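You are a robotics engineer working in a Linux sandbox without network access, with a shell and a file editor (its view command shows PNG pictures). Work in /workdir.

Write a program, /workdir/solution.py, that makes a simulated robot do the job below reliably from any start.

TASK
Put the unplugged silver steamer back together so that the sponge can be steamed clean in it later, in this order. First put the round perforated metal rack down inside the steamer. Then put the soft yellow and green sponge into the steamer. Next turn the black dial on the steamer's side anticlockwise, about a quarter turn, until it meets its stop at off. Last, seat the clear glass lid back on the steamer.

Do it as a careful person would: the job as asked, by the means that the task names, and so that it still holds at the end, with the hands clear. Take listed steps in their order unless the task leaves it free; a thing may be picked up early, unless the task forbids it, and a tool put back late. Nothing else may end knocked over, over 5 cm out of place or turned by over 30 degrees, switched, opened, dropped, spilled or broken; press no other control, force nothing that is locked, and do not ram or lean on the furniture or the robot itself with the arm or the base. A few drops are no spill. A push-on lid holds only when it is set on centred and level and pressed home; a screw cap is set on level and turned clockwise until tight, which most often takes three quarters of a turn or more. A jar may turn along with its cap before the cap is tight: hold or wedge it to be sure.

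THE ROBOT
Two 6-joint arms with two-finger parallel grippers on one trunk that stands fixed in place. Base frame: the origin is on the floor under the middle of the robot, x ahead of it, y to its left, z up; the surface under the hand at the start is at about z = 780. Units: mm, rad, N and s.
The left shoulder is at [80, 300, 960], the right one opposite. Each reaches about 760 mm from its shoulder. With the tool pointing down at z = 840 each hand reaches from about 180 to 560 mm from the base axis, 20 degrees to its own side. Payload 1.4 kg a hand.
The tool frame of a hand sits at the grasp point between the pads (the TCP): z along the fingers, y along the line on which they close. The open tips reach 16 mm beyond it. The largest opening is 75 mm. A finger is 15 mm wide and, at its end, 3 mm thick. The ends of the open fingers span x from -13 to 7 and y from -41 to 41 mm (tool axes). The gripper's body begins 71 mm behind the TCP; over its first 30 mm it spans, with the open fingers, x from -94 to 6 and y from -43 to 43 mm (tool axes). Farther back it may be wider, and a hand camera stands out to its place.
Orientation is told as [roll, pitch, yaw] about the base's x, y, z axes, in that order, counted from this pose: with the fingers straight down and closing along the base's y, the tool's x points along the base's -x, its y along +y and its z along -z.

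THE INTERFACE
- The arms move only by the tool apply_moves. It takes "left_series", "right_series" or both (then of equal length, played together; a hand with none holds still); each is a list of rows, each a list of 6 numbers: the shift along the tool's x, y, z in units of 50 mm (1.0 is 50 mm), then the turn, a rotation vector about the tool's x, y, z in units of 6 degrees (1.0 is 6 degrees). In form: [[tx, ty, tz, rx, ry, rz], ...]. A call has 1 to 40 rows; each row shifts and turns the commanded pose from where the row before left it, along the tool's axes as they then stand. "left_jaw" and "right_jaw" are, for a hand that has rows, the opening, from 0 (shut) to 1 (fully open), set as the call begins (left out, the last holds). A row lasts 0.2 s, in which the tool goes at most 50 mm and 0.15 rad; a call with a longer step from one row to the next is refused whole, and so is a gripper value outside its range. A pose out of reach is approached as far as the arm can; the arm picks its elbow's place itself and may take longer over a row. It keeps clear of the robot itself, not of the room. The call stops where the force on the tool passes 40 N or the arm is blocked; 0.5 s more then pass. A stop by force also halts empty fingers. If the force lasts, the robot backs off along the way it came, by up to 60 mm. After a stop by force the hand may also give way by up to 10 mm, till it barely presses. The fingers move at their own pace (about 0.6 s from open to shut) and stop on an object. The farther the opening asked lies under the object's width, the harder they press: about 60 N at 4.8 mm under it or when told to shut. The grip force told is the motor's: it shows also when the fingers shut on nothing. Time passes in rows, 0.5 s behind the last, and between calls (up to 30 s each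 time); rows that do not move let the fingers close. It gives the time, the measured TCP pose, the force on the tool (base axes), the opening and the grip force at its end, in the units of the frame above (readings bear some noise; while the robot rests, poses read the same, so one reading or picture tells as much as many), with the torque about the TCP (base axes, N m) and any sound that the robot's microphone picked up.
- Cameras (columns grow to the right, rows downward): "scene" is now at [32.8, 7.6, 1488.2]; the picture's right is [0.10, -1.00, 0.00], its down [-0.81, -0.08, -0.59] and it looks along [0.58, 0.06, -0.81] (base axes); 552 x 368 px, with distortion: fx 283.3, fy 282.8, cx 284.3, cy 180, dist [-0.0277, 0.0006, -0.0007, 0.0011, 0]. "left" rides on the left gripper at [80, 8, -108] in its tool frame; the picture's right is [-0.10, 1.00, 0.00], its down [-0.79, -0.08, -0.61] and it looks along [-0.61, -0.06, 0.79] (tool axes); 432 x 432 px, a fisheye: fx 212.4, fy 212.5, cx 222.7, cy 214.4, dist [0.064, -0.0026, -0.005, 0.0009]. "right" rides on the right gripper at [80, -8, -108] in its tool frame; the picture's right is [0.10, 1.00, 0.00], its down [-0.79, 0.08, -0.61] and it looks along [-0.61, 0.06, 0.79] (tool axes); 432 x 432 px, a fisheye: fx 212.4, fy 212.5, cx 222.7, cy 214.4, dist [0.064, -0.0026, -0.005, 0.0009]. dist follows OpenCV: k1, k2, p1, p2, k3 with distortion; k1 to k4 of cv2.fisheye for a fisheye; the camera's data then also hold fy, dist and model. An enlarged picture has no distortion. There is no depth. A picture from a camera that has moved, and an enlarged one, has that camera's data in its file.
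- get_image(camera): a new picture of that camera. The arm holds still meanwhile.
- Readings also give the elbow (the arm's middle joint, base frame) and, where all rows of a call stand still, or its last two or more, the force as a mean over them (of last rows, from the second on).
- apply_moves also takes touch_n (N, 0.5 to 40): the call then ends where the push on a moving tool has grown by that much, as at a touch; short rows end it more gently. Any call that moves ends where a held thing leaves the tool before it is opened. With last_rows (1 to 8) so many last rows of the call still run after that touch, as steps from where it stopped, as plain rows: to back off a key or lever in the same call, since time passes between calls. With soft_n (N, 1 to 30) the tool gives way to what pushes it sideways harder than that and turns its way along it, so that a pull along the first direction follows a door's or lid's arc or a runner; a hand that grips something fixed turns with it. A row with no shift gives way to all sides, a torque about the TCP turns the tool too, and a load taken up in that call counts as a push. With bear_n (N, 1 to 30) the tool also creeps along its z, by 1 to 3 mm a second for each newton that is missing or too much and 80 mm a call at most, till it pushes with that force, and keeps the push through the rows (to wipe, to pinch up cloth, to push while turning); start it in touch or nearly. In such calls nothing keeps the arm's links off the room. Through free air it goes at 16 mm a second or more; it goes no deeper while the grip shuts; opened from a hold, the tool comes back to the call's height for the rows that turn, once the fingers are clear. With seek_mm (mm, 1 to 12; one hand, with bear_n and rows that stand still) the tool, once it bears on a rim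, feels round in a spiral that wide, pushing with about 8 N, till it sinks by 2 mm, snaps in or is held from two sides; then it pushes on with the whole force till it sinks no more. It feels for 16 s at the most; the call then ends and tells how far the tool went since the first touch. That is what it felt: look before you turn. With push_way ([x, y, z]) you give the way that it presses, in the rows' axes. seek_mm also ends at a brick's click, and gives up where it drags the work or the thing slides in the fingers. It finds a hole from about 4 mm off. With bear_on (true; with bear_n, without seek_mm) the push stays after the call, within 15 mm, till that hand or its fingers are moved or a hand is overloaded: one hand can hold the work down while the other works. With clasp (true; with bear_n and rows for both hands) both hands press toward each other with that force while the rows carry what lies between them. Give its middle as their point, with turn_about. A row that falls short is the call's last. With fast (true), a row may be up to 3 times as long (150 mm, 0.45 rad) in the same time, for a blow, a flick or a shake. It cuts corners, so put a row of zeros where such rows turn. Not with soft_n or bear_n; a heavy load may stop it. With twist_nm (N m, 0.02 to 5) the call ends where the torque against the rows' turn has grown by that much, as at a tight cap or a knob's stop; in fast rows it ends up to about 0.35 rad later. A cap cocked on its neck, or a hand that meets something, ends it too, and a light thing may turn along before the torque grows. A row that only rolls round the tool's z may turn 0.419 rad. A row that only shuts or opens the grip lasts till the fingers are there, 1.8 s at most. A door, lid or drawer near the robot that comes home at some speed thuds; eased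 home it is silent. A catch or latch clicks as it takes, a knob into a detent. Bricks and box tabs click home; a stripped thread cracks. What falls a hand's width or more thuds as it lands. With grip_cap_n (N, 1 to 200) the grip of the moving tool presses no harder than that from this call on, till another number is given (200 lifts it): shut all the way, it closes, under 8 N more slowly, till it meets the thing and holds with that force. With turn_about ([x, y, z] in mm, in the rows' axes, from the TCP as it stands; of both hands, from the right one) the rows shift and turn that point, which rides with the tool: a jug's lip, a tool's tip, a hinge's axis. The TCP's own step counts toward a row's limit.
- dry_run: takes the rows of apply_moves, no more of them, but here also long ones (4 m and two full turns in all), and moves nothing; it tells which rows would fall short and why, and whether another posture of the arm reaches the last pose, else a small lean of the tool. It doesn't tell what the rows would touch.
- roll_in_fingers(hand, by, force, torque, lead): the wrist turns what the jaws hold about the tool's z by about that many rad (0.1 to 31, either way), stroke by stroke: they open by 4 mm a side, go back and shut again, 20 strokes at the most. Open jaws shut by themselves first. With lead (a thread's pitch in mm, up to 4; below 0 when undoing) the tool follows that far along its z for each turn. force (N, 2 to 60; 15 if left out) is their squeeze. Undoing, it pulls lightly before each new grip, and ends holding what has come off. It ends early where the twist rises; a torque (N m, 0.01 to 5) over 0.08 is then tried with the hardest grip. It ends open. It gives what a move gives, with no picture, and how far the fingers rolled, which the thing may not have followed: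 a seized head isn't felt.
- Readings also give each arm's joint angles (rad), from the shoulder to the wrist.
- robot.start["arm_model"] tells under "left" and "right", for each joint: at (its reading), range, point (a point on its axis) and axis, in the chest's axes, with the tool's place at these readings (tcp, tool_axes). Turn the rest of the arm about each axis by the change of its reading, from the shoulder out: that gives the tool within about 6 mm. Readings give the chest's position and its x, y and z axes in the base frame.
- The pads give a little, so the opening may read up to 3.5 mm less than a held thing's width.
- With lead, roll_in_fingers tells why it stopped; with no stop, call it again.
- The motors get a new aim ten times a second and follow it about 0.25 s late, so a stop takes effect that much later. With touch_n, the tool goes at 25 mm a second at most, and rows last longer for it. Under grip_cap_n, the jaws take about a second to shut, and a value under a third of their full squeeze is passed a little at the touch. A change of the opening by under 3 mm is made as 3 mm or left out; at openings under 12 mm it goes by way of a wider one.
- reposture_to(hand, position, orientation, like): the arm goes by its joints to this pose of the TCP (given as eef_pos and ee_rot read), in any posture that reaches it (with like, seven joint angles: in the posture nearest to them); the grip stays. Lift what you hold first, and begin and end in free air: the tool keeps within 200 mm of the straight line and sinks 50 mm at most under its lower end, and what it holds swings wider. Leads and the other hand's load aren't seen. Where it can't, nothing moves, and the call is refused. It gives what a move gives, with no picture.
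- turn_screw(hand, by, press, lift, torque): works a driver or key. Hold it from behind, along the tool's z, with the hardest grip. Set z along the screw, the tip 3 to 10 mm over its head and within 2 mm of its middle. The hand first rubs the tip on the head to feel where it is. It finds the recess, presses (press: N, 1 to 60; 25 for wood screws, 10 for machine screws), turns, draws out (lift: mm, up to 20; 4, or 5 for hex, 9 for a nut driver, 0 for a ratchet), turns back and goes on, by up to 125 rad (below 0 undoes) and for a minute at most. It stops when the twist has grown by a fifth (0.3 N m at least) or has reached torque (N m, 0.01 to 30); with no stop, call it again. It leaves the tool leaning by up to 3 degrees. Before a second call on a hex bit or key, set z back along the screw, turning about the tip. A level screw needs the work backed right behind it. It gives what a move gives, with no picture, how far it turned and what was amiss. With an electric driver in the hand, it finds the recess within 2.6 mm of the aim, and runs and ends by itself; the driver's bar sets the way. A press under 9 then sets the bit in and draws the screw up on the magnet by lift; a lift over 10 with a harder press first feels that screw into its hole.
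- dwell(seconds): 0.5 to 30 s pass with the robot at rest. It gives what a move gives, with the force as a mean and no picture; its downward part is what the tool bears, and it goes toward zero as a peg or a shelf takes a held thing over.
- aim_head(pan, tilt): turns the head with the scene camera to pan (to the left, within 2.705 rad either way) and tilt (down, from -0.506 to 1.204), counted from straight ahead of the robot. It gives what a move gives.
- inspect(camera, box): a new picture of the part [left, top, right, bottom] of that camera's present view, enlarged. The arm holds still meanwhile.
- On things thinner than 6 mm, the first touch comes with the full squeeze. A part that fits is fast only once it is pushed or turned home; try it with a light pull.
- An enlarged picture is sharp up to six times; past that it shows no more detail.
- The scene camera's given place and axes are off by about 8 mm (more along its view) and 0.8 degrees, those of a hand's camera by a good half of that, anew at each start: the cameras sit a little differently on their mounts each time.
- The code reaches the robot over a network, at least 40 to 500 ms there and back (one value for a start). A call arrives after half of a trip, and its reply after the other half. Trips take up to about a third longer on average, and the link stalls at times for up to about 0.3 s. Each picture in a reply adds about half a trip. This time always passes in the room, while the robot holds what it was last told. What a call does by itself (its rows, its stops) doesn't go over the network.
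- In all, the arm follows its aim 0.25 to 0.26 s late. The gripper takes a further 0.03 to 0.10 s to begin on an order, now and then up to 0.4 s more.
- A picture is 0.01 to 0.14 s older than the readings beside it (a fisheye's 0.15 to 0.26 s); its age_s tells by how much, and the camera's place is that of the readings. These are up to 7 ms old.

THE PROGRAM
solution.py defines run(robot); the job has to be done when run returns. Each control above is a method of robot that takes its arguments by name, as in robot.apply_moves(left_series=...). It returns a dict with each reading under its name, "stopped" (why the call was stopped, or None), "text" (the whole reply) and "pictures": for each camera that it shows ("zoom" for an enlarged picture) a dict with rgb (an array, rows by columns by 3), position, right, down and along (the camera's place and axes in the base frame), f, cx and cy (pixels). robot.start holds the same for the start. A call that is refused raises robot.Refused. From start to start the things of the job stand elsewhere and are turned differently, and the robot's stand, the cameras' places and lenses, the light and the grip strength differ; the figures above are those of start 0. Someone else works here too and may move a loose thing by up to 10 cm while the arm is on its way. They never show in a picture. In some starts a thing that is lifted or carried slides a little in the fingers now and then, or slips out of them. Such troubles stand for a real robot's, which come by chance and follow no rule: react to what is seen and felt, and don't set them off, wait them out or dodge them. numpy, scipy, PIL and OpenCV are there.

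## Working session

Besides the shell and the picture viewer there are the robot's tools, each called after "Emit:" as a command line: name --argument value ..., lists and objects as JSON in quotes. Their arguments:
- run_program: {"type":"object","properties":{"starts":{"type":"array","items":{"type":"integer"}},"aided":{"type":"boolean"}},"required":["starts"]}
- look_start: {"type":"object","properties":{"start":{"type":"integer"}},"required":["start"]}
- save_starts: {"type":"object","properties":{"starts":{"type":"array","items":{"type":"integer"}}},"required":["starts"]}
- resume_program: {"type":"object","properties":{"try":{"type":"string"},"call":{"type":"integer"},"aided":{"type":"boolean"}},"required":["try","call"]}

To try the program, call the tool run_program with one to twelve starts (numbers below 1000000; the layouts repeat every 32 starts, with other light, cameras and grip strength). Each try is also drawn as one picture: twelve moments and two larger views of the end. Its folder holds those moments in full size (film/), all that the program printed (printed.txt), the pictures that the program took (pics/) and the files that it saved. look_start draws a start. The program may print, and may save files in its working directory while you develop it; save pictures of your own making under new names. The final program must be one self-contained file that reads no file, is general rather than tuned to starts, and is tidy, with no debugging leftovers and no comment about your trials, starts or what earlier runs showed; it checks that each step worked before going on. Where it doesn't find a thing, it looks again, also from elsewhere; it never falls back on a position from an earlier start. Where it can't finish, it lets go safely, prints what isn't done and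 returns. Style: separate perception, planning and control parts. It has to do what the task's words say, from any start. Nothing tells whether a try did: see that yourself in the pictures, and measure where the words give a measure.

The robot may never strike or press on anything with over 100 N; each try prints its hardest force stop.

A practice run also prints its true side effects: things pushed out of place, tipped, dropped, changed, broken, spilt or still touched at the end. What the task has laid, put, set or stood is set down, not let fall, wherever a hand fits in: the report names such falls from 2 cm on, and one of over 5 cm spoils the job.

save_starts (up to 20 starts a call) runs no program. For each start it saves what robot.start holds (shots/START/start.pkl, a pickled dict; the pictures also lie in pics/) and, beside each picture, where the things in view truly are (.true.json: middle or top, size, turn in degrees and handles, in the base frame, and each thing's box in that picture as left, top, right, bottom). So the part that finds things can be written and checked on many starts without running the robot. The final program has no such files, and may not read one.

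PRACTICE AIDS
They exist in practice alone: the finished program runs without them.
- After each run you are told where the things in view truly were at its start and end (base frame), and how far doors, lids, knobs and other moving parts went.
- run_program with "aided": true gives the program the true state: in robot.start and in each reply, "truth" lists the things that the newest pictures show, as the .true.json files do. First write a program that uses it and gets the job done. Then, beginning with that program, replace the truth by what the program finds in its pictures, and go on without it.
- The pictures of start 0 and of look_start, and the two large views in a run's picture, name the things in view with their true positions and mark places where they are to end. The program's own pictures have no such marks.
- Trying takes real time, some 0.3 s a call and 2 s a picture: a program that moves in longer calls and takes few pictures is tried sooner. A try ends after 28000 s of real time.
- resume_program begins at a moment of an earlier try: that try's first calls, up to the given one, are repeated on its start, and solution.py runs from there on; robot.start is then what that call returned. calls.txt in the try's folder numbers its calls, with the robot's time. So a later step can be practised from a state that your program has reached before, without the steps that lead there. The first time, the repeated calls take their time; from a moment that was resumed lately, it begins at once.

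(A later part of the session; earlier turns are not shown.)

```bash
cd /workdir; cat src/c_steps.py src/d_hand.py
```

```text
OUT_OF_REACH = 40.0
RACK_STAND_OFF = 68.0


def held(hold, goal):
    """Turns a goal for a held thing's frames into one for the tool's."""
    return lambda T: goal(T @ hold)


def level_goal(point, stiffness=150.0):
    return lambda T: columns(origin(T) - point, stiffness * (axis(T, 2) - Z))


def plan_grasp(planner, goals, seeds, back, up):
    """Of several goals with their costs, the one that is best to reach and to leave.

    Returns its index, the grasp's posture and the posture that stands off from it.
    """
    plans = []
    for index, (goal, cost) in enumerate(goals):
        if plans and cost > min(plan[0] for plan in plans):
            continue
        q, misfit = planner.posture(goal, seeds)
        way, worst = planner.line(q, -back * axis(planner.arm.tool(q), 2) + up * Z)
        plans.append((cost + misfit + worst, misfit, index, q, way[-1]))
    _, misfit, *plan = min(plans, key=lambda plan: plan[0])
    if misfit > OUT_OF_REACH:
        raise Trouble('it is out of reach')
    return plan


def plan_steamer_shift(arms, steamer):
    """The least shift that brings the steamer to where both arms reach down to its floor."""
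    x, y = np.meshgrid(*[np.arange(-200.0, 201, 5)] * 2)
    shifts = np.c_[x.ravel(), y.ravel(), np.zeros(x.size)]
    near = np.all([arm.reach(moved(steamer, shifts)) < DEEP_REACH[arm.side] - 25 for arm in arms], 0)
    return shifts[np.argmin(norm(shifts) + 1000 * ~near)]


def rim_goal(steamer, way):
    """The fingers straddle the rim where it faces a way, and lean along it."""
    point = origin(steamer) + way * (RIM_INNER + RIM_OUTER) / 2 - Z * 3
    return lambda T: columns(origin(T) - point, 120 * np.cross(axis(T, 1), way), 25 * (axis(T, 2)[:, 2] + 0.8),
                             60 * np.maximum(axis(T, 0)[:, 2], 0))


def plan_rim_grasp(planner, way, shift):
    """The posture that grasps the rim; and the misfit of that, of coming in to it and of shifting it."""
    steamer = planner.things['steamer']
    q, misfit = planner.posture(rim_goal(steamer, way), planner.arm.seeds(origin(steamer), 12))
    free = Planner(planner.arm, {}, 15)
    return q, misfit + planner.line(q, -100 * axis(planner.arm.tool(q), 2))[1] + free.line(q, shift)[1]


def plan_spot(things, name):
    """A free place for a thing on the table that both arms reach."""
    x, y = np.meshgrid(np.arange(360.0, 501, 10), np.arange(-100.0, 101, 10))
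    spots = frame(np.c_[x.ravel(), y.ravel(), np.full(x.size, RESTING_Z[name])])
    room = np.min([apart(spots, T) - RADIUS[other] - RADIUS[name] for other, T in things.items()], 0)
    return origin(spots[np.argmax(np.minimum(room, 30) - 0.2 * apart(spots, frame(450 * X)))])


def plan_set_down(planner, hold, spot, q):
    """Postures that lower a held thing, upright, till it bears lightly on a spot of the table."""
    goals = [held(hold, level_goal(spot + Z * lift)) for lift in (-4, 12, 30, 55, 80)]
    return planner.track(goals, planner.track([held(hold, level_goal(spot + Z * 80))], q)[0][0])[0][::-1]


def rack_hold(arm, slant, leg):
    """The rack in the fingers: its middle lies at a slant from the tool's z, a leg so far round from the pinch."""
    toward = np.array([math.sin(slant), 0, math.cos(slant)])
    x = np.array([math.sin(leg - slant), 0, -math.cos(leg - slant)])
    up = -arm.side * Y
    return frame(60 * toward, np.c_[x, np.cross(up, x), up])


def pinch_goal(rack, hold):
    """The fingers pinch the plate's edge, one above the other; they may dip where the hand needs room."""
    target = rack @ np.linalg.inv(hold)
    return lambda T: columns(origin(T) - origin(target), 120 * (axis(T, 0) - axis(target, 0)),
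                             30 * (axis(T, 2) - axis(target, 2) + 0.1 * Z))


def plan_rack_grasp(planner, rack, slant):
    """Returns the rack's frame by the leg to grasp it near, its hold, and the grasp's posture."""
    choices = []
    for leg, cost in ((25, 0), (34, 2), (-35, 4), (43, 6), (-44, 8), (55, 16)):
        for turned in rack @ turns_about_z(2 * math.pi, 3):
            hold = rack_hold(planner.arm, slant, rad(leg))
            aside = abs(wrap(azimuth(axis(turned @ np.linalg.inv(hold), 2)) - planner.arm.bearing(origin(rack))))
            choices += [(turned, hold, cost + 3 * aside)] * int(aside < rad(80))
    choices.sort(key=lambda choice: choice[2])
    seeds = planner.arm.seeds(origin(rack), 6, -planner.arm.side * math.pi / 2, 0.3)
    index, grasp, _ = plan_grasp(planner, [(pinch_goal(*c[:2]), c[2]) for c in choices], seeds, RACK_STAND_OFF, 0)
    return *choices[index][:2], grasp


def plan_rack_approach(planner, rack, hold, q):
    """Postures that slide the open fingers, level, from clear of the plate over its edge."""
    grasp = planner.posture(pinch_goal(rack, hold), q)[0]
    return planner.line(grasp, -RACK_STAND_OFF * unit(axis(planner.arm.tool(grasp), 2) * [1, 1, 0]))[0][::-1] + [grasp]


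def plan_entry(planner, goal, depth, seeds):
    """Postures that lower the load straight down by a depth to a goal in the steamer; and their misfit."""
    hold, steamer = planner.load[1], planner.things['steamer']
    q, misfit = planner.posture(held(hold, lambda T: columns(goal(T), np.maximum(apart(T, steamer) - 65, 0))), seeds)
    low = planner.arm.tool(q) @ hold

    def raised(lift):
        return held(hold, lambda T: columns((origin(T - low) - Z * lift) * [0.6, 0.6, 1],
                                            60 * (axis(T, 2) - axis(low, 2)), 8 * (axis(T, 0) - axis(low, 0))))

    return planner.track([raised(lift) for lift in range(20, depth + 1, 20)], q)[0][::-1] + [q], misfit


def plan_rack_entry(planner, seeds=None):
    """The rack goes in nearly on edge, as the hand holds it by its rim, and comes to stand on the steamer's floor."""
    rim = origin(planner.things['steamer'])

    def standing(R):
        lean = tilt(R)
        lowest = origin(R)[:, 2] - RACK_RADIUS * np.sin(np.minimum(lean, math.pi / 2))
        return columns(0.7 * (lowest - rim[2] + POT_DEPTH), 0.2 * (origin(R) - rim)[:, :2], 14 * (lean - rad(60)),
                       57 * np.maximum(lean - rad(82), 0), 12 * (axis(R, 2)[:, 0] + 0.55))

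    return plan_entry(planner, standing, 220, planner.arm.seeds(rim, 12, 0.0, 0.5) if seeds is None else seeds)


def plan_rack_push(planner, start, end):
    """Postures that bring the shut fingertips from above the rim to a start and press on to an end; and their miss."""
    rim = origin(planner.things['steamer'])
    above = (start + rim) / 2 * [1, 1, 0] + Z * (rim[2] + 45)

    def tip_goal(point, weight):
        return lambda T: (place(T, 15 * Z[None])[:, 0] - point) * [1, 1, weight]

    q = planner.posture(tip_goal(above, 1), planner.arm.seeds(rim, 14))[0]
    q = planner.posture(tip_goal(end, 0.3), planner.posture(tip_goal(start, 0.3), q)[0])[0]
    reached = place(planner.arm.tool(q), 15 * Z[None])[0]
    points = np.vstack([np.linspace(reached, start + Z * 15, 5)[1:], np.linspace(start + Z * 15, above, 5)[1:]])
    return planner.track([tip_goal(point, 0.6) for point in points], q)[0][::-1] + [q], norm(reached - end)


def sponge_hold(dip):
    """The sponge in the fingers, taken near one end with the tool dipping so much; the rest extends under the camera."""
    return np.linalg.inv(frame([24, 0, 6], tool_axes(0.0, dip)))


def plan_sponge_entry(planner, seeds=None):
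    """The sponge goes in as level as the hand can hold it there, till it bears lightly on the rack."""
    rim = origin(planner.things['steamer'])
    corners = np.array([[x, y, z] for x in (-1, 1) for y in (-1, 1) for z in (-1, 1)]) * SPONGE_HALF
    plate = rim[2] - POT_DEPTH + RACK_HEIGHT

    def lying(S):
        return columns(place(S, corners)[..., 2].min(1) - plate + 6, 0.15 * (origin(S) - rim)[:, :2],
                       8 * axis(S, 0)[:, 2], 30 * axis(S, 1)[:, 2], 80 * np.maximum(tilt(S) - rad(62), 0))

    return plan_entry(planner, lying, 180, planner.arm.seeds(rim, 8, 0.0, 0.4) if seeds is None else seeds)


def dial_goal(dial, turn, off=0.0):
    """The pads lie on the dial's bar as it stands after a turn; the fingers may lean within the bar's plane."""
    bar = dial @ spin(turn)
    tip = np.array([[7.0, 0, 15], [-7, 0, 15], [-24, 0, -8]])

    def goal(T):
        local = np.linalg.inv(bar) @ T
        corners = place(local, tip)
        pad = corners[:, :2].mean(1) - 4 * axis(local, 2)
        across = axis(local, 1)
        return columns(0.5 * pad[:, 0], pad[:, 1], corners[..., 2].min(1) - 1 - off,
                       120 * across[:, 0], 45 * across[:, 2], 12 * (axis(local, 2) + Z),
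                       60 * np.maximum(axis(local, 2)[:, 2] + 0.7, 0), 100 * np.maximum(axis(T, 2)[:, 2] + 0.17, 0))
    return goal


def plan_dial(planner, dial, start):
    """Postures that come in to the dial, those that turn it a little past its stop, and their worst misfit."""
    plans, end = [], DIAL_OFF + rad(12)
    for roll in (-math.pi / 2, math.pi / 2):
        seeds = planner.arm.seeds(origin(dial), 8, roll - start, 0.4)
        q = planner.posture(dial_goal(dial, start), seeds)[0]
        turning, misfit = planner.track([dial_goal(dial, turn) for turn in np.linspace(start, end, 11)], q)
        leaving, worst = planner.track([dial_goal(dial, start, off) for off in (10, 20, 30)], q)
        plans.append((leaving[::-1] + [q], turning, max(misfit, worst)))
    return min(plans, key=lambda plan: plan[2])


def knob_goal(lid, dip):
    """The fingers take the lid's knob from its sides, from any bearing, with the camera underneath."""
    knob = origin(lid) + axis(lid, 2) * KNOB_HEIGHT
    return lambda T: columns(origin(T) - knob, 150 * axis(T, 1)[:, 2], 90 * (axis(T, 2)[:, 2] + math.sin(dip)),
                             90 * (axis(T, 0)[:, 2] + math.cos(dip)))


def plan_lid_seat(planner, hold, lift):
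    """The posture that holds the lid level, so far above its seat; and its misfit."""
    home = origin(planner.things['steamer']) + Z * (lift - LID_SKIRT)
    return planner.posture(held(hold, level_goal(home)), planner.arm.seeds(home, 6, 0.0, 0.4))


# ---------------------------------------------------------------- control

class Link:
    """The robot together with its newest readings."""

    def __init__(self, robot):
        self.robot, self.readings = robot, dict(robot.start)

    def call(self, control, **arguments):
        try:
            reply = getattr(self.robot, control)(**arguments)
        except self.robot.Refused as refusal:
            raise Trouble(f'the robot refused {control}: {refusal}') from None
        self.readings.update(reply)
        return reply


class Hand:
    """Moves one arm through postures. The soft joints trail their command, so the command leads by sag and drag."""

    FRICTION = np.radians([0.2, 0.5, 0.4, 0.3, 0.3, 0.3])
    OPENINGS = {'steamer': 52, 'rack': 40, 'sponge': 75, 'dial': 24, 'lid': 70}
    GRIPS = {'steamer': (2, 28), 'rack': (0.8, 6), 'sponge': (12, 67), 'dial': (5, 14), 'lid': (34, 50)}

    def __init__(self, link, name):
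        self.link, self.name = link, name
        self.arm = Arm(link.robot.start, name)
        self.load, self.source, self.unclasp, self.way_back = None, None, None, []
        self.restart()

    def read(self, key):
        return self.link.readings[f'{self.name}_{key}']

    def reading(self):
        return frame(self.read('eef_pos'), Rotation.from_euler('xyz', self.read('ee_rot')).as_matrix() * [-1, 1, -1])

    def tool(self):
        return self.arm.biased(self.reading())

    def posture(self):
        return np.array(self.read('joint angles'))[Arm.JOINTS]

    def restart(self):
        """Takes up the command from where the arm is, as the robot does after a stop."""
        self.aim, self.sag, self.drag = self.reading(), np.zeros(6), np.zeros(6)
        self.goal = self.command = self.posture()

    def rows_through(self, commands, pace):
        """The rows that take the commanded pose through postures, at up to pace mm a row and easing to a halt."""
        way = np.vstack([self.command, *np.linspace([self.command, *commands[:-1]], commands, 9, axis=1)[:, 1:]])
        tools = self.arm.chain(way)[0]
        turns = np.maximum(norm(turn_between(tools[:-1], tools[1:])), 0.7 * norm(np.diff(way, axis=0)))
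        marks = np.cumsum(np.r_[0, np.maximum(norm(np.diff(origin(tools), axis=0)), max(200, pace / 0.12) * turns)])
        left = [0.0]
        while left[-1] <= marks[-1]:
            left.append(left[-1] + min(pace, 1.5 + 0.35 * left[-1]))
        aims = self.arm.chain(columns(*(np.interp(marks[-1] - left[-2::-1], marks, joint) for joint in way.T)))[0]
        steps = np.linalg.inv([self.aim, *aims[:-1]]) @ aims
        self.aim, self.command = aims[-1], way[-1]
        return columns(origin(steps) / 50, turn_between(np.eye(4), steps) / rad(6))

    def play(self, rows, jaw=None, **options):
        if jaw is not None:
            options[f'{self.name}_jaw'] = float(np.clip(jaw / 75, 0, 1))
        try:
            for i in range(0, len(rows), 40):
                reply = self.link.call('apply_moves', **{f'{self.name}_series': rows[i:i + 40].tolist()}, **options)
                if reply['stopped'] or any('out of reach' in key for key in reply):
                    raise Trouble(f"the {self.name} arm fell short: {reply['stopped'] or 'out of reach'}")
        except Trouble:
            self.restart()
            raise

    def follow(self, path, pace=40.0, jaw=None, **options):
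        """Runs through postures at up to pace mm a row."""
        commands = []
        for q in path:
            self.drag, self.goal = np.clip(self.drag + 2 * (q - self.goal), -self.FRICTION, self.FRICTION), q
            commands.append(np.clip(q + self.sag + self.drag, *self.arm.hard_limits))
        self.play(self.rows_through(commands, pace), jaw, **options)

    def enter(self, path, pace=15.0, **options):
        """Follows a path into a tight place and notes the way back out."""
        self.way_back = [self.goal, *path[:-1]][::-1] + self.way_back
        self.follow(path, pace, **options)

    def lower(self, path, pace):
        """Enters in stages, trimming the lead between them; gives up where the hand is held back."""
        for stage in (path[:2], *np.array_split(path[2:], math.ceil(len(path[2:]) / 3))):
            self.trim()
            self.enter(list(stage), pace)
            if self.lag()[0][2] < -25:
                raise Trouble(f'something is in the way of the {self.name} hand')

    def leave(self, pace=20.0):
        """Goes back out the way it came; where that falls short, it skips ahead on the way."""
        while self.way_back:
            try:
                self.follow(self.way_back, pace)
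                self.way_back = []
            except Trouble:
                gaps = norm(origin(self.arm.chain(np.array(self.way_back))[0] - self.reading()))
                if len(gaps) == 1 and gaps[0] > 25:
                    raise
                self.way_back = self.way_back[min(np.argmin(gaps) + 1, max(len(gaps) - 1, 1)):]

    def synchronise(self):
        """At rest and empty the arm is where it is commanded; a stop may have shifted that command."""
        if self.load is None and norm(self.lag()[0]) > 6:
            self.aim = self.aim @ np.linalg.inv(self.arm.chain(self.goal[None])[0][0]) @ self.reading()

    def lag(self):
        """The shift and the turn from where the tool is to where it should be."""
        tool, wanted = self.tool(), self.arm.tool(self.goal)
        return origin(wanted) - origin(tool), turn_between(tool, wanted)

    def trim(self):
        """Adds to the lead the least change of the joints that makes up for the lag."""
        goal, now = pose_goal(self.arm.chain(self.goal[None])[0][0]), self.posture()
        residuals = goal(self.arm.chain(now + 1e-4 * np.eye(7, 6, -1))[0])
        J = (residuals[1:] - residuals[0]) / 1e-4
        change = -np.linalg.solve(J @ J.T + 60 ** 2 * np.eye(6), J @ goal(self.reading()[None])[0])
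        self.sag = np.clip(self.sag + change, -0.3, 0.3)
        self.drag = np.clip(self.drag + change, -self.FRICTION, self.FRICTION)

    def settle(self, within=2.5, tries=3):
        for _ in range(tries):
            shift, turn = self.lag()
            if norm(shift) < within and norm(turn) < within / 100:
                break
            self.trim()
            self.follow([self.goal], pace=15.0)

    def set_jaw(self, opening, **options):
        self.play(np.zeros((3, 6)), opening, **options)

    def grip(self, force):
        """Shuts the fingers. A first, passing touch of the pads can stop the call; then it is taken up again."""
        goal, sag = self.goal, self.sag
        try:
            self.set_jaw(0, grip_cap_n=force)
        except Trouble:
            self.sag = sag
            self.follow([goal], 8.0)
            self.set_jaw(0, grip_cap_n=force)

    def let_go(self, opening):
        self.load = self.unclasp = None
        self.set_jaw(opening)

    def holds(self, name):
        return self.GRIPS[name][0] < self.read('opening') < self.GRIPS[name][1]


class Eyes:
    """Takes pictures and finds things in them. The world is the base frame as the levelled scene camera sees it."""

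    GAZES = ((0.0, 0.98), (-0.35, 0.9), (0.35, 0.9))
    HALF_SIZE = {'steamer': 150, 'rack': 100, 'sponge': 80, 'lid': 125, 'held lid': 125}
    SCENE_SUPPORT = {'steamer': 0.35, 'rack': 0.5, 'sponge': 0.45, 'lid': 0.42, 'held lid': 0.3}
    HAND_SUPPORT = {'steamer': 0.27, 'rack': 0.25, 'sponge': 0.35, 'lid': 0.2, 'dial': 0.3}
    TURN_TRUST = {'steamer': (1, 1, 0.5), 'rack': 1, 'sponge': (0.4, 0.4, 1), 'lid': (1, 1, 0), 'dial': 0.7}

    def __init__(self, link):
        self.link, self.gaze, self.overview = link, None, None
        self.scene_mount, self.correction = np.eye(4), np.eye(4)
        self.hand_mounts = {'left': np.zeros(3), 'right': np.zeros(3)}

    def picture(self, camera, correction, around=None, point=None, half=None):
        """A whole picture; or, given one, its enlarged part that spans half so many mm around a point."""
        if around is None:
            return View(self.link.call('get_image', camera=camera)['pictures'][camera], correction)
        size = np.array(around.brightness.shape[::-1])
        reach = np.minimum(half * around.pixels_per_mm(point) * size / size[1], size / 2)
        middle = np.clip(around.project(point), reach, size - reach)
        box = [int(value) for value in np.r_[middle - reach, middle + reach]]
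        return View(self.link.call('inspect', camera=camera, box=box)['pictures']['zoom'], correction)

    def survey(self, gaze):
        if gaze != self.gaze:
            self.link.call('aim_head', pan=gaze[0], tilt=gaze[1])
        self.gaze, self.overview = gaze, self.picture('scene', np.eye(4))
        camera = self.overview.camera
        self.overview.camera = camera @ self.scene_mount
        self.correction = self.overview.camera @ np.linalg.inv(camera)

    def close_up(self, point, half):
        """An enlarged scene picture; the head is raised for what is high above the table."""
        gaze = (0.0, 0.72) if point[2] > TABLE_Z + RIM_HEIGHT + 15 else self.GAZES[0]
        size = np.array([1.0, 1.0]) if self.overview is None else np.array(self.overview.brightness.shape[::-1])
        margin = half * self.overview.pixels_per_mm(point)
        if gaze != self.gaze and norm(outside(self.overview.project(point), margin, size - margin)) > 0:
            self.survey(gaze)
        return self.picture('scene', self.correction, self.overview, point, half)

    def measure(self, name, guess, reach=25.0, lean=0.04, depth=14.0, turned=False):
        """A thing's frame near a guess, by the scene camera; None if it does not show there."""
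        view = self.close_up(origin(guess), self.HALF_SIZE[name] + reach / 2)
        T, support = SHAPES[name].measure(view, guess, reach, lean, depth, turned)
        return T if support > self.SCENE_SUPPORT[name] else None

    def find(self, name):
        """A thing's frame anywhere on the table, with other gazes if need be; None if it is not there."""
        for gaze in self.GAZES:
            self.survey(gaze)
            for guess in SHAPES[name].candidates(self.overview, RESTING_Z[name]):
                T = self.measure(name, guess, turned=True)
                if T is not None:
                    return T
        return None

    def shifted(self, name, thing):
        """A thing's new frame, if it shows, even partly hidden, a little way off its known place; else None."""
        self.survey(self.GAZES[0])
        span = np.arange(-112, 113, 4.0)
        frames = moved(thing, np.array([[x, y, 0] for x in span for y in span]))
        best = frames[np.argmax(self.overview.support(frames, SHAPES[name].coarse, 1.3))]
        T = self.measure(name, best, turned=True) if apart(best, thing) > 9 else None
        return T if T is not None and apart(T, thing) > 8 else None

    def level_by(self, rack):
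        if tilt(rack) < rad(4):
            camera = self.overview.camera
            self.scene_mount = self.scene_mount @ np.linalg.inv(camera) @ levelling(camera, rack) @ camera
            self.survey(self.gaze)

    def calibrate(self, hand, picture):
        error, support = mount_error(View(picture), hand.reading(), hand.read('opening'))
        if support > 0.3:
            self.hand_mounts[hand.name] = error

    def hand_view(self, hand, point=None, half=None):
        """The hand camera's picture, placed in the world; enlarged around a point if one is given."""
        correction = hand.tool() @ frame(self.hand_mounts[hand.name]) @ np.linalg.inv(hand.reading())
        view = self.picture(hand.name, correction)
        return view if point is None else self.picture(hand.name, correction, view, point, half)

    def sight(self, hand, name, thing, reach=40.0):
        """Sets the arm's bias so that its camera sees a thing where it is known to be."""
        view = self.hand_view(hand, origin(thing), 40 + reach) if name == 'dial' else self.hand_view(hand)
        seen, support = SHAPES[name].measure(view, thing, reach, 0.08, reach / 2)
        if support < self.HAND_SUPPORT[name]:
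            raise Trouble(f'the {hand.name} hand does not see the {name} where it was')
        turn = rotation(turn_between(seen, thing) * self.TURN_TRUST[name])
        hand.arm.set_bias(hand.reading(), frame(origin(thing), turn) @ frame(-origin(seen)) @ hand.tool())
```

```bash
cd /workdir; cat src/e_job.py
```

```text
# ---------------------------------------------------------------- the job

class Job:
    """The steps of the job. Each looks how things stand and does what is missing, so it can be taken up again."""

    def __init__(self, robot):
        self.link = Link(robot)
        self.hands = Hand(self.link, 'left'), Hand(self.link, 'right')
        self.eyes, self.things = Eyes(self.link), {}

    # ------------------------------------------------------------ shared moves

    def planner(self, hand, opening=None, without=None, margin=0.0):
        opening = hand.read('opening') if opening is None else opening
        return Planner(hand.arm, self.things, opening, hand.load, without, margin)

    def go(self, hand, q, jaw=None):
        """Moves through free air to a posture."""
        if hand.load is None:
            hand.sag = np.zeros(6)
        route = self.planner(hand, max(jaw or 0, hand.read('opening'))).route(hand.goal, q)
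        hand.follow(route, 40.0 if hand.load is None else 25.0, jaw)

    def rest(self, hand):
        hand.leave()
        hand.arm.forget_bias()
        home = plan_rest(hand.arm)
        if norm(hand.goal - home) > 0.01:
            self.go(hand, home)
            hand.synchronise()

    def note(self, name, T):
        before = axis(self.things[name], 0) if name in self.things else [-1, -0.4, 0]
        self.things[name] = upright(T, RESTING_Z[name])
        if name == 'steamer':
            self.things[name] = self.things[name] @ spin(math.pi * (axis(T, 0) @ before < 0))
            self.things['dial'] = self.things[name] @ DIAL

    def find(self, name):
        """Looks for a thing on the table; returns its frame, or None."""
        T = self.eyes.find(name)
        if T is not None:
            self.note(name, T)
            return self.things[name]
        if name == 'steamer':
            raise Trouble('the steamer is not to be seen')
        self.things.pop(name, None)
        return None

    def recheck(self, name):
        """Makes sure that nobody has moved a thing while the arm came near."""
        T = self.eyes.shifted(name, self.things[name])
        if T is not None:
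            self.note(name, T)
            raise Trouble(f'the {name} has been moved')

    def check_steamer(self, hand):
        """Sets the arm's bias by the steamer's rim."""
        self.eyes.sight(hand, 'steamer', self.things['steamer'])

    def take(self, hand, name, hold):
        """Notes a thing as the hand's load, if the fingers have closed on it."""
        if not hand.holds(name):
            raise Trouble(f'the fingers missed the {name}')
        hand.load, hand.source, hand.way_back = (name, hold), origin(self.things.pop(name)), []

    def lift(self, hand):
        """Raises the load straight up; the command learns its weight on the way."""
        for part in (45, 35):
            hand.follow(Planner(hand.arm, {}, 45).line(hand.goal, Z * part)[0], 15.0)
            hand.trim()
        if not hand.holds(hand.load[0]):
            raise Trouble(f'the {hand.load[0]} has slipped out of the fingers')

    def weigh(self, hand, shape, reach, lean, depth, turned=False):
        """Measures the load with the scene camera and returns its frame. What the arm's bias can't explain has slid."""
        name, hold = hand.load
        T = self.eyes.measure(shape, hand.tool() @ hold, reach, lean, depth, turned)
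        if T is None:
            raise Trouble(f'the {name} is not to be seen in the fingers')
        shift = hand.arm.bias_shift + origin(T - hand.tool() @ hold)
        hand.arm.bias_shift = unit(shift) * min(norm(shift), 20)
        hand.load = name, np.linalg.inv(hand.tool()) @ T
        return T

    def set_down(self, hand, spot):
        """Stands the load on the table and draws the hand clear of it."""
        name, hold = hand.load
        planner = Planner(hand.arm, self.things, Hand.OPENINGS[name])
        path = plan_set_down(planner, hold, spot, hand.goal)
        self.go(hand, path[0])
        hand.settle(4.0)
        hand.lower(path[1:], 10.0)
        hand.sag, hand.way_back = np.zeros(6), []
        hand.let_go(Hand.OPENINGS[name])
        self.note(name, hand.tool() @ hold)
        hand.follow(planner.line(hand.goal, -75 * axis(hand.tool(), 2))[0], 15.0)
        self.rest(hand)

    def carrier(self):
        return next((hand for hand in self.hands if hand.load is not None), None)

    def fetch(self, name, pick):
        """Picks a thing off the table with a hand that reaches the steamer; the other may have to pass it over."""
        steamer = self.things['steamer']
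        near, far = sorted(self.hands, key=lambda hand: hand.arm.reach(self.things[name]))
        if near.arm.reach(steamer) < max(STEAMER_REACH, far.arm.reach(steamer)):
            return pick(near)
        if far.arm.reach(self.things[name]) > TABLE_REACH:
            pick(near)
            self.set_down(near, plan_spot(self.things, name))
            if self.find(name) is None:
                raise Trouble(f'the {name} is not where it was set down')
        pick(far)

    def plan_way_in(self, plan, hand, opening, before=None):
        path, misfit = plan(self.planner(hand, opening), None if before is None else before[-1])
        if misfit > OUT_OF_REACH:
            raise Trouble(f'the {hand.name} hand does not reach into the steamer')
        return path

    def prepare(self):
        """Swings the arms out of the view, calibrates the cameras and finds the things."""
        for hand in self.hands:
            self.eyes.calibrate(hand, self.link.robot.start['pictures'][hand.name])
        for hand in self.hands:
            hand.follow(self.planner(hand).line(hand.goal, Z * 90)[0])
            self.rest(hand)
        rack = self.eyes.find('rack')
        if rack is not None:
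            self.eyes.level_by(rack)
        for name in ('sponge', 'lid'):
            self.find(name)

    def recover(self):
        """Brings both hands clear of the work; they keep what they still hold."""
        for hand in self.hands:
            if hand.load is not None and not hand.holds(hand.load[0]):
                hand.load, hand.sag = None, np.zeros(6)
            if hand.load is None and hand.unclasp is not None:
                hand.let_go(hand.unclasp)
            self.rest(hand)

    def clear_away(self):
        """Puts back what is still held and brings the hands clear."""
        self.recover()
        hand = self.carrier()
        if hand is not None:
            name = hand.load[0]
            self.set_down(hand, hand.source if hand.source[2] == RESTING_Z[name] else plan_spot(self.things, name))

    # ------------------------------------------------------------ the steamer

    def slide_steamer(self, shift):
        """Takes the steamer by the near side of its rim and slides it over the table."""
        steamer = self.things['steamer']
        way = unit(shift) * -np.sign(shift[0])
        plans = [(hand, *plan_rim_grasp(self.planner(hand, 52), way, shift)) for hand in self.hands]
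        hand, grasp, misfit = min(plans, key=lambda plan: plan[2])
        if misfit > OUT_OF_REACH:
            raise Trouble("the steamer's rim is out of reach")
        planner = self.planner(hand, 52)

        def approach(q):
            q = planner.posture(rim_goal(steamer, way), q, near=q)[0]
            return planner.line(q, -100 * axis(hand.arm.tool(q), 2))[0][::-1] + [q]

        self.go(hand, approach(grasp)[0], jaw=52)
        self.recheck('steamer')
        self.check_steamer(hand)
        path = approach(grasp)
        hand.enter(path[:4], 20.0)
        hand.settle()
        hand.unclasp = 52
        hand.enter(path[4:], 10.0)
        hand.grip(200)
        if not hand.holds('steamer'):
            raise Trouble("the fingers missed the steamer's rim")
        free, hand.way_back = Planner(hand.arm, {}, 15), []
        ease = Z * (6 if shift @ way > 0 else 0)
        path = free.line(hand.goal, ease)[0] if norm(ease) else [hand.goal]
        for q in path + free.line(path[-1], shift)[0]:
            hand.follow([q], 8.0)
        hand.follow(free.line(hand.goal, -ease - hand.lag()[0] * [1, 1, 0])[0], 6.0)
        hand.let_go(52)
        self.note('steamer', moved(steamer, shift))
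        hand.follow(free.line(hand.goal, -60 * axis(hand.tool(), 2))[0], 15.0)
        self.rest(hand)

    # ------------------------------------------------------------ the rack

    def put_rack(self):
        self.find('steamer')
        if self.carrier() is None and self.find('rack') is not None:
            self.fetch('rack', self.pick_rack)
        if self.carrier() is not None:
            self.lower_rack(self.carrier())
        self.level_rack()

    def stand_off_rack(self, hand, rack, slant):
        """Brings the open fingers before the plate's edge; returns the rack's frame by the nearest leg, and the hold."""
        planner = self.planner(hand, 40, 'rack')
        rack, hold, grasp = plan_rack_grasp(planner, rack, slant)
        ready = plan_rack_approach(planner, rack, hold, grasp)[0]
        self.go(hand, self.planner(hand, 40).line(ready, Z * 70)[0][-1], jaw=40)
        self.recheck('rack')
        self.eyes.sight(hand, 'rack', rack)
        hand.enter(plan_rack_approach(planner, rack, hold, hand.goal)[:1], 20.0)
        hand.settle()
        return rack, hold

    def pick_rack(self, hand):
        rack = self.things['rack']
        slant = rad(np.interp(hand.arm.reach(self.things['steamer']), [570, 630], [35, 55]))
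        for _ in range(2):
            rack, hold = self.stand_off_rack(hand, rack, slant)
            view, other = self.eyes.hand_view(hand, origin(rack) - Z * 25, 75), rack @ spin(math.pi / 3)
            if legs_shown(view, rack) >= legs_shown(view, other):
                break
            rack = other
            hand.leave()
        else:
            raise Trouble("the rack's legs are not to be made out")
        self.recheck('rack')
        planner = self.planner(hand, 40, 'rack')
        hand.unclasp = 40
        hand.enter(plan_rack_approach(planner, rack, hold, hand.goal)[1:])
        hand.settle()
        dip = -axis(hand.tool(), 2)[2]
        hand.follow(planner.line(hand.goal, Z * (2 + 70 * dip))[0], 3.0, jaw=0, grip_cap_n=200)
        hand.grip(200)
        self.take(hand, 'rack', hold)
        self.lift(hand)

    def lower_rack(self, hand):
        hand.arm.forget_bias()
        path = self.plan_way_in(plan_rack_entry, hand, 3)
        self.go(hand, path[0])
        self.recheck('steamer')
        for reach in (30.0, 10.0):
            hand.settle(4.0)
            self.weigh(hand, 'rack', reach, 0.15, reach, turned=True)
            path = self.plan_way_in(plan_rack_entry, hand, 3, path)
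            hand.follow(path[:1], 15.0)
        hand.lower(path[1:], 12.0)
        hand.trim()
        hand.follow(self.planner(hand, without='steamer').line(hand.goal, -Z * 8)[0], 6.0)
        hand.let_go(14)
        hand.set_jaw(28)
        hand.leave(12.0)
        self.rest(hand)

    def look_inside(self, hand):
        """Looks into the steamer from above; returns the view, placed by the rim."""
        rim = origin(self.things['steamer'])
        self.go(hand, plan_look(self.planner(hand, 0, margin=25.0), rim - Z * 70, rim + Z * 190)[0], jaw=0)
        self.check_steamer(hand)
        return self.eyes.hand_view(hand, rim - Z * 90, 125)

    def find_rack_inside(self, hand, before=None):
        """The rack's frame in the steamer, its x along the leg that stands highest."""
        T, support = rack_inside(self.look_inside(hand), self.things['steamer'])
        if support < 0.3:
            raise Trouble('the rack is not to be seen in the steamer')
        frames = T @ turns_about_z(2 * math.pi, 6)
        if before is not None and tilt(T) < rad(35):
            frames = frames[np.argmax(axis(frames, 0) @ axis(before, 0))] @ turns_about_z(2 * math.pi, 3)
        return frames[np.argmax(axis(frames, 0)[:, 2])]

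    def plan_press(self, hand, rack):
        """The way to press the rack's raised leg down, as near over that leg as the hand gets; and its miss."""
        plate = origin(self.things['steamer']) - Z * (POT_DEPTH - RACK_HEIGHT)
        for out in (48, 56, 65):
            path, miss = plan_rack_push(self.planner(hand, 0), origin(rack) + axis(rack, 0) * out,
                                        plate + heading(azimuth(axis(rack, 0))) * out)
            if miss < 2:
                break
        return path, miss

    def level_rack(self):
        """Presses the leaning rack down onto its feet with the shut fingers."""
        hand, other = sorted(self.hands, key=lambda hand: hand.arm.reach(self.things['steamer']))
        rack = self.find_rack_inside(hand)
        for attempt in range(3):
            if tilt(rack) < rad(6):
                break
            if self.plan_press(other, rack)[1] < self.plan_press(hand, rack)[1] - 4:
                self.rest(hand)
                hand, other, rack = other, hand, self.find_rack_inside(other, rack)
            self.go(hand, self.plan_press(hand, rack)[0][0], jaw=0)
            self.check_steamer(hand)
            path = self.plan_press(hand, rack)[0]
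            hand.enter(path[:5], 20.0)
            hand.trim()
            hand.enter(path[5:], 8.0)
            for _ in range(1 + attempt):
                hand.trim()
                hand.follow(self.planner(hand, 0, 'steamer').line(hand.goal, -Z * 3, 10.0)[0], 6.0)
            hand.sag = np.zeros(6)
            hand.leave()
            rack = self.find_rack_inside(hand, rack)
        self.rest(hand)
        if tilt(rack) >= rad(6):
            print(f'Not done: the rack still leans by {math.degrees(tilt(rack)):.0f} degrees in the steamer.')

    # ------------------------------------------------------------ the sponge

    def put_sponge(self):
        steamer = self.find('steamer')
        if self.carrier() is None and self.find('sponge') is not None:
            self.fetch('sponge', self.pick_sponge)
        hand = self.carrier() or min(self.hands, key=lambda hand: hand.arm.reach(steamer))
        if hand.load is not None:
            self.lower_sponge(hand)
        inside = sponge_inside(self.look_inside(hand), steamer)
        self.rest(hand)
        if inside < 0.3:
            raise Trouble('the sponge is not to be seen in the steamer')

    def pick_sponge(self, hand):
        sponge, choices = self.things['sponge'], []
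        for hold in (sponge_hold(rad(dip)) for dip in (70, 82, 94)):
            cost = 2 * plan_sponge_entry(Planner(hand.arm, {'steamer': self.things['steamer']}, 68, ('sponge', hold)))[1]
            choices += [(end, hold, cost) for end in sponge @ turns_about_z(2 * math.pi, 2)]
        choices.sort(key=lambda choice: choice[2])
        goals = [(pose_goal(end @ np.linalg.inv(hold)), cost) for end, hold, cost in choices]
        planner = self.planner(hand, 75, 'sponge')
        index, _, ready = plan_grasp(planner, goals, hand.arm.seeds(origin(sponge), 8), 0, 80)
        sponge, hold, _ = choices[index]

        def above(*lifts):
            return planner.track([pose_goal(moved(sponge @ np.linalg.inv(hold), Z * lift)) for lift in lifts], hand.goal)[0]

        self.go(hand, ready, jaw=75)
        self.recheck('sponge')
        self.eyes.sight(hand, 'sponge', sponge)
        hand.enter(above(60, 38), 20.0)
        hand.settle()
        self.eyes.sight(hand, 'sponge', sponge, 15.0)
        hand.follow(above(33), 10.0)
        hand.settle()
        hand.unclasp = 75
        hand.enter(above(15, 0), 10.0)
        hand.settle(3.0, 1)
        hand.grip(15)
        self.take(hand, 'sponge', hold)
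        self.lift(hand)

    def lower_sponge(self, hand):
        hand.arm.forget_bias()
        path = self.plan_way_in(plan_sponge_entry, hand, 68)
        self.go(hand, path[0])
        self.recheck('steamer')
        hand.settle(4.0)
        self.check_steamer(hand)
        T, support = SHAPES['sponge'].measure(self.eyes.hand_view(hand), hand.tool() @ hand.load[1], 15.0, 0.25, 8.0)
        if support > 0.35:
            hand.load = 'sponge', np.linalg.inv(hand.tool()) @ T
        path = self.plan_way_in(plan_sponge_entry, hand, 68, path)
        hand.follow(path[:1], 15.0)
        hand.lower(path[1:], 15.0)
        hand.settle(3.0, 1)
        hand.let_go(68)
        hand.leave(15.0)

    # ------------------------------------------------------------ the dial

    def read_dial(self, hand):
        """Looks at the dial from the front; returns the turn of its pointer."""
        dial = self.things['dial']
        eye = origin(dial) + axis(dial, 2) * 190 + Z * 70
        self.go(hand, plan_look(self.planner(hand, 24, margin=20.0), origin(dial), eye)[0], jaw=24)
        turn, support = dial_turn(self.eyes.hand_view(hand, origin(dial), 75), dial)
        if support < 0.4:
            if axis(dial, 2)[0] > -0.5:
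                self.things['steamer'] = self.things['steamer'] @ spin(math.pi)
            raise Trouble(f'the {hand.name} hand does not see the dial on this side')
        return max(turn, 0.0)

    def turn_dial(self):
        self.find('steamer')
        hand = min(self.hands, key=lambda hand: plan_dial(self.planner(hand, 24, 'dial'), self.things['dial'], 0.0)[2])
        for slack in (4, 4, 12, 12):
            turn = self.read_dial(hand)
            if turn > DIAL_OFF - rad(slack):
                return self.rest(hand)
            self.twist(hand, turn)
        raise Trouble('the dial does not go to its stop')

    def twist(self, hand, turn):
        """Takes the dial by its bar, which stands at a turn, and turns it against the stop."""
        dial, planner = self.things['dial'], self.planner(hand, 24, 'dial')
        away = axis(dial, 2) * 15 + Z * 35
        self.go(hand, planner.line(plan_dial(planner, dial, turn)[0][0], away)[0][-1])
        self.recheck('steamer')
        for stage, reach in enumerate((35.0, 10.0)):
            self.eyes.sight(hand, 'dial', dial @ spin(turn), reach)
            entry, turning, _ = plan_dial(planner, dial, turn)
            hand.enter(entry[stage:stage + 1])
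            hand.settle()
        hand.unclasp = 24
        hand.enter(entry[2:], 8.0)
        hand.settle(2.5, 1)
        hand.grip(30)
        if not hand.holds('dial'):
            raise Trouble("the fingers missed the dial's bar")
        with contextlib.suppress(Trouble):
            hand.follow(turning[1:], 15.0)
            hand.follow(turning[-2:-1], 15.0)
        hand.way_back = planner.line(hand.goal, axis(dial, 2) * 30 + Z * 8)[0]
        hand.way_back += planner.line(hand.way_back[-1], away)[0]
        hand.let_go(24)
        hand.leave(15.0)

    # ------------------------------------------------------------ the lid

    def seat(self):
        return moved(self.things['steamer'], -Z * LID_SKIRT)

    def is_seated(self, lid):
        return tilt(lid) < rad(1.1) and origin(lid - self.seat())[2] < 5

    def find_lid_on_steamer(self):
        self.eyes.survey(self.eyes.GAZES[0])
        lid = self.eyes.measure('lid', self.seat(), lean=0.08, turned=True)
        if lid is None:
            raise Trouble('the lid is not to be seen')
        self.things['lid'] = lid
        return lid

    def put_lid(self):
        if self.carrier() is not None:
            self.find('steamer')
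        elif self.find('lid') is not None:
            self.find('steamer')
            self.fetch('lid', self.pick_lid)
        elif self.is_seated(self.find_lid_on_steamer()):
            return
        else:
            self.pick_lid(min(self.hands, key=lambda hand: hand.arm.reach(self.things['lid'])))
        self.seat_lid(self.carrier())
        if not self.is_seated(self.find_lid_on_steamer()):
            raise Trouble('the lid is not down on its seat')

    def pick_lid(self, hand):
        lid, goals = self.things['lid'], []
        for dip in np.radians([25, 32, 39, 46, 53]):
            hold = np.linalg.inv(frame(Z * KNOB_HEIGHT, tool_axes(0.0, dip)))
            seat = plan_lid_seat(Planner(hand.arm, {'steamer': self.things['steamer']}, 45), hold, 90)[1]
            goals.append((knob_goal(lid, dip), 2 * seat + 10 * abs(dip - rad(36))))
        planner = self.planner(hand, 70, 'lid')
        index, _, ready = plan_grasp(planner, goals, hand.arm.seeds(origin(lid), 8, 0.0, 0.5), 55, 20)

        def approach():
            grasp = planner.posture(goals[index][0], hand.goal, near=hand.goal)[0]
            return planner.line(grasp, Z * 10 - 45 * axis(hand.arm.tool(grasp), 2))[0][::-1] + [grasp]

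        self.go(hand, ready, jaw=70)
        self.recheck('lid')
        self.eyes.sight(hand, 'lid', lid)
        hand.enter(approach()[:1])
        hand.settle()
        self.eyes.sight(hand, 'lid', lid, 12.0)
        hand.unclasp = 70
        hand.enter(approach())
        hand.settle()
        hand.grip(200)
        self.take(hand, 'lid', np.linalg.inv(hand.tool()) @ lid)
        self.lift(hand)

    def seat_lid(self, hand):
        hand.arm.forget_bias()
        self.go(hand, plan_lid_seat(self.planner(hand), hand.load[1], 70)[0])
        self.recheck('steamer')
        free, home = Planner(hand.arm, {}, 45), origin(self.seat())

        def bring_to(point):
            hand.follow(free.track([held(hand.load[1], level_goal(point))], hand.goal)[0], 6.0)

        for lift, reach, lean, depth in ((35, 30.0, 0.17, 25.0), (16, 10.0, 0.08, 5.0), (12, 8.0, 0.06, 4.0)):
            hand.settle(4.0, 2)
            self.weigh(hand, 'held lid', reach, lean, depth, turned=reach > 20)
            bring_to(home + Z * lift)
        hand.settle(1.5)
        hand.way_back = [hand.goal]
        aim = home - Z * 2
        for _ in range(5):
            bring_to(aim)
            lid = self.weigh(hand, 'held lid', 8.0, 0.06, 4.0)
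            if self.is_seated(lid) and origin(lid)[2] < home[2] + 2.5:
                break
            aim = aim + (home - origin(lid) + 1.5 * unit(axis(lid, 2) * [1, 1, 0])) * [1, 1, 0.5]
        hand.sag, hand.way_back = np.zeros(6), []
        hand.follow([hand.goal], 6.0)
        hand.let_go(70)
        self.things['lid'] = self.seat()
        hand.follow(free.line(hand.goal, Z * 25 - 60 * axis(hand.tool(), 2))[0], 15.0)
        self.rest(hand)


def attempt(step, recover=None, tries=6):
    """Runs a step; after a trouble it recovers and takes the step up again. Returns whether it got done."""
    for number in range(tries):
        try:
            if number and recover:
                recover()
            step()
            return True
        except Trouble as trouble:
            print(f'{step.__name__}: {trouble}')
    return False


def run(robot):
    job = Job(robot)
    steps = {'find the things': job.prepare, 'put the rack in': job.put_rack, 'put the sponge in': job.put_sponge,
             'turn the dial off': job.turn_dial, 'seat the lid': job.put_lid}
    for index, step in enumerate(steps.values()):
        if not attempt(step, job.recover):
            attempt(job.clear_away, tries=3)
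            print('Not done:', ', '.join(list(steps)[index:]) + '.')
            return
```

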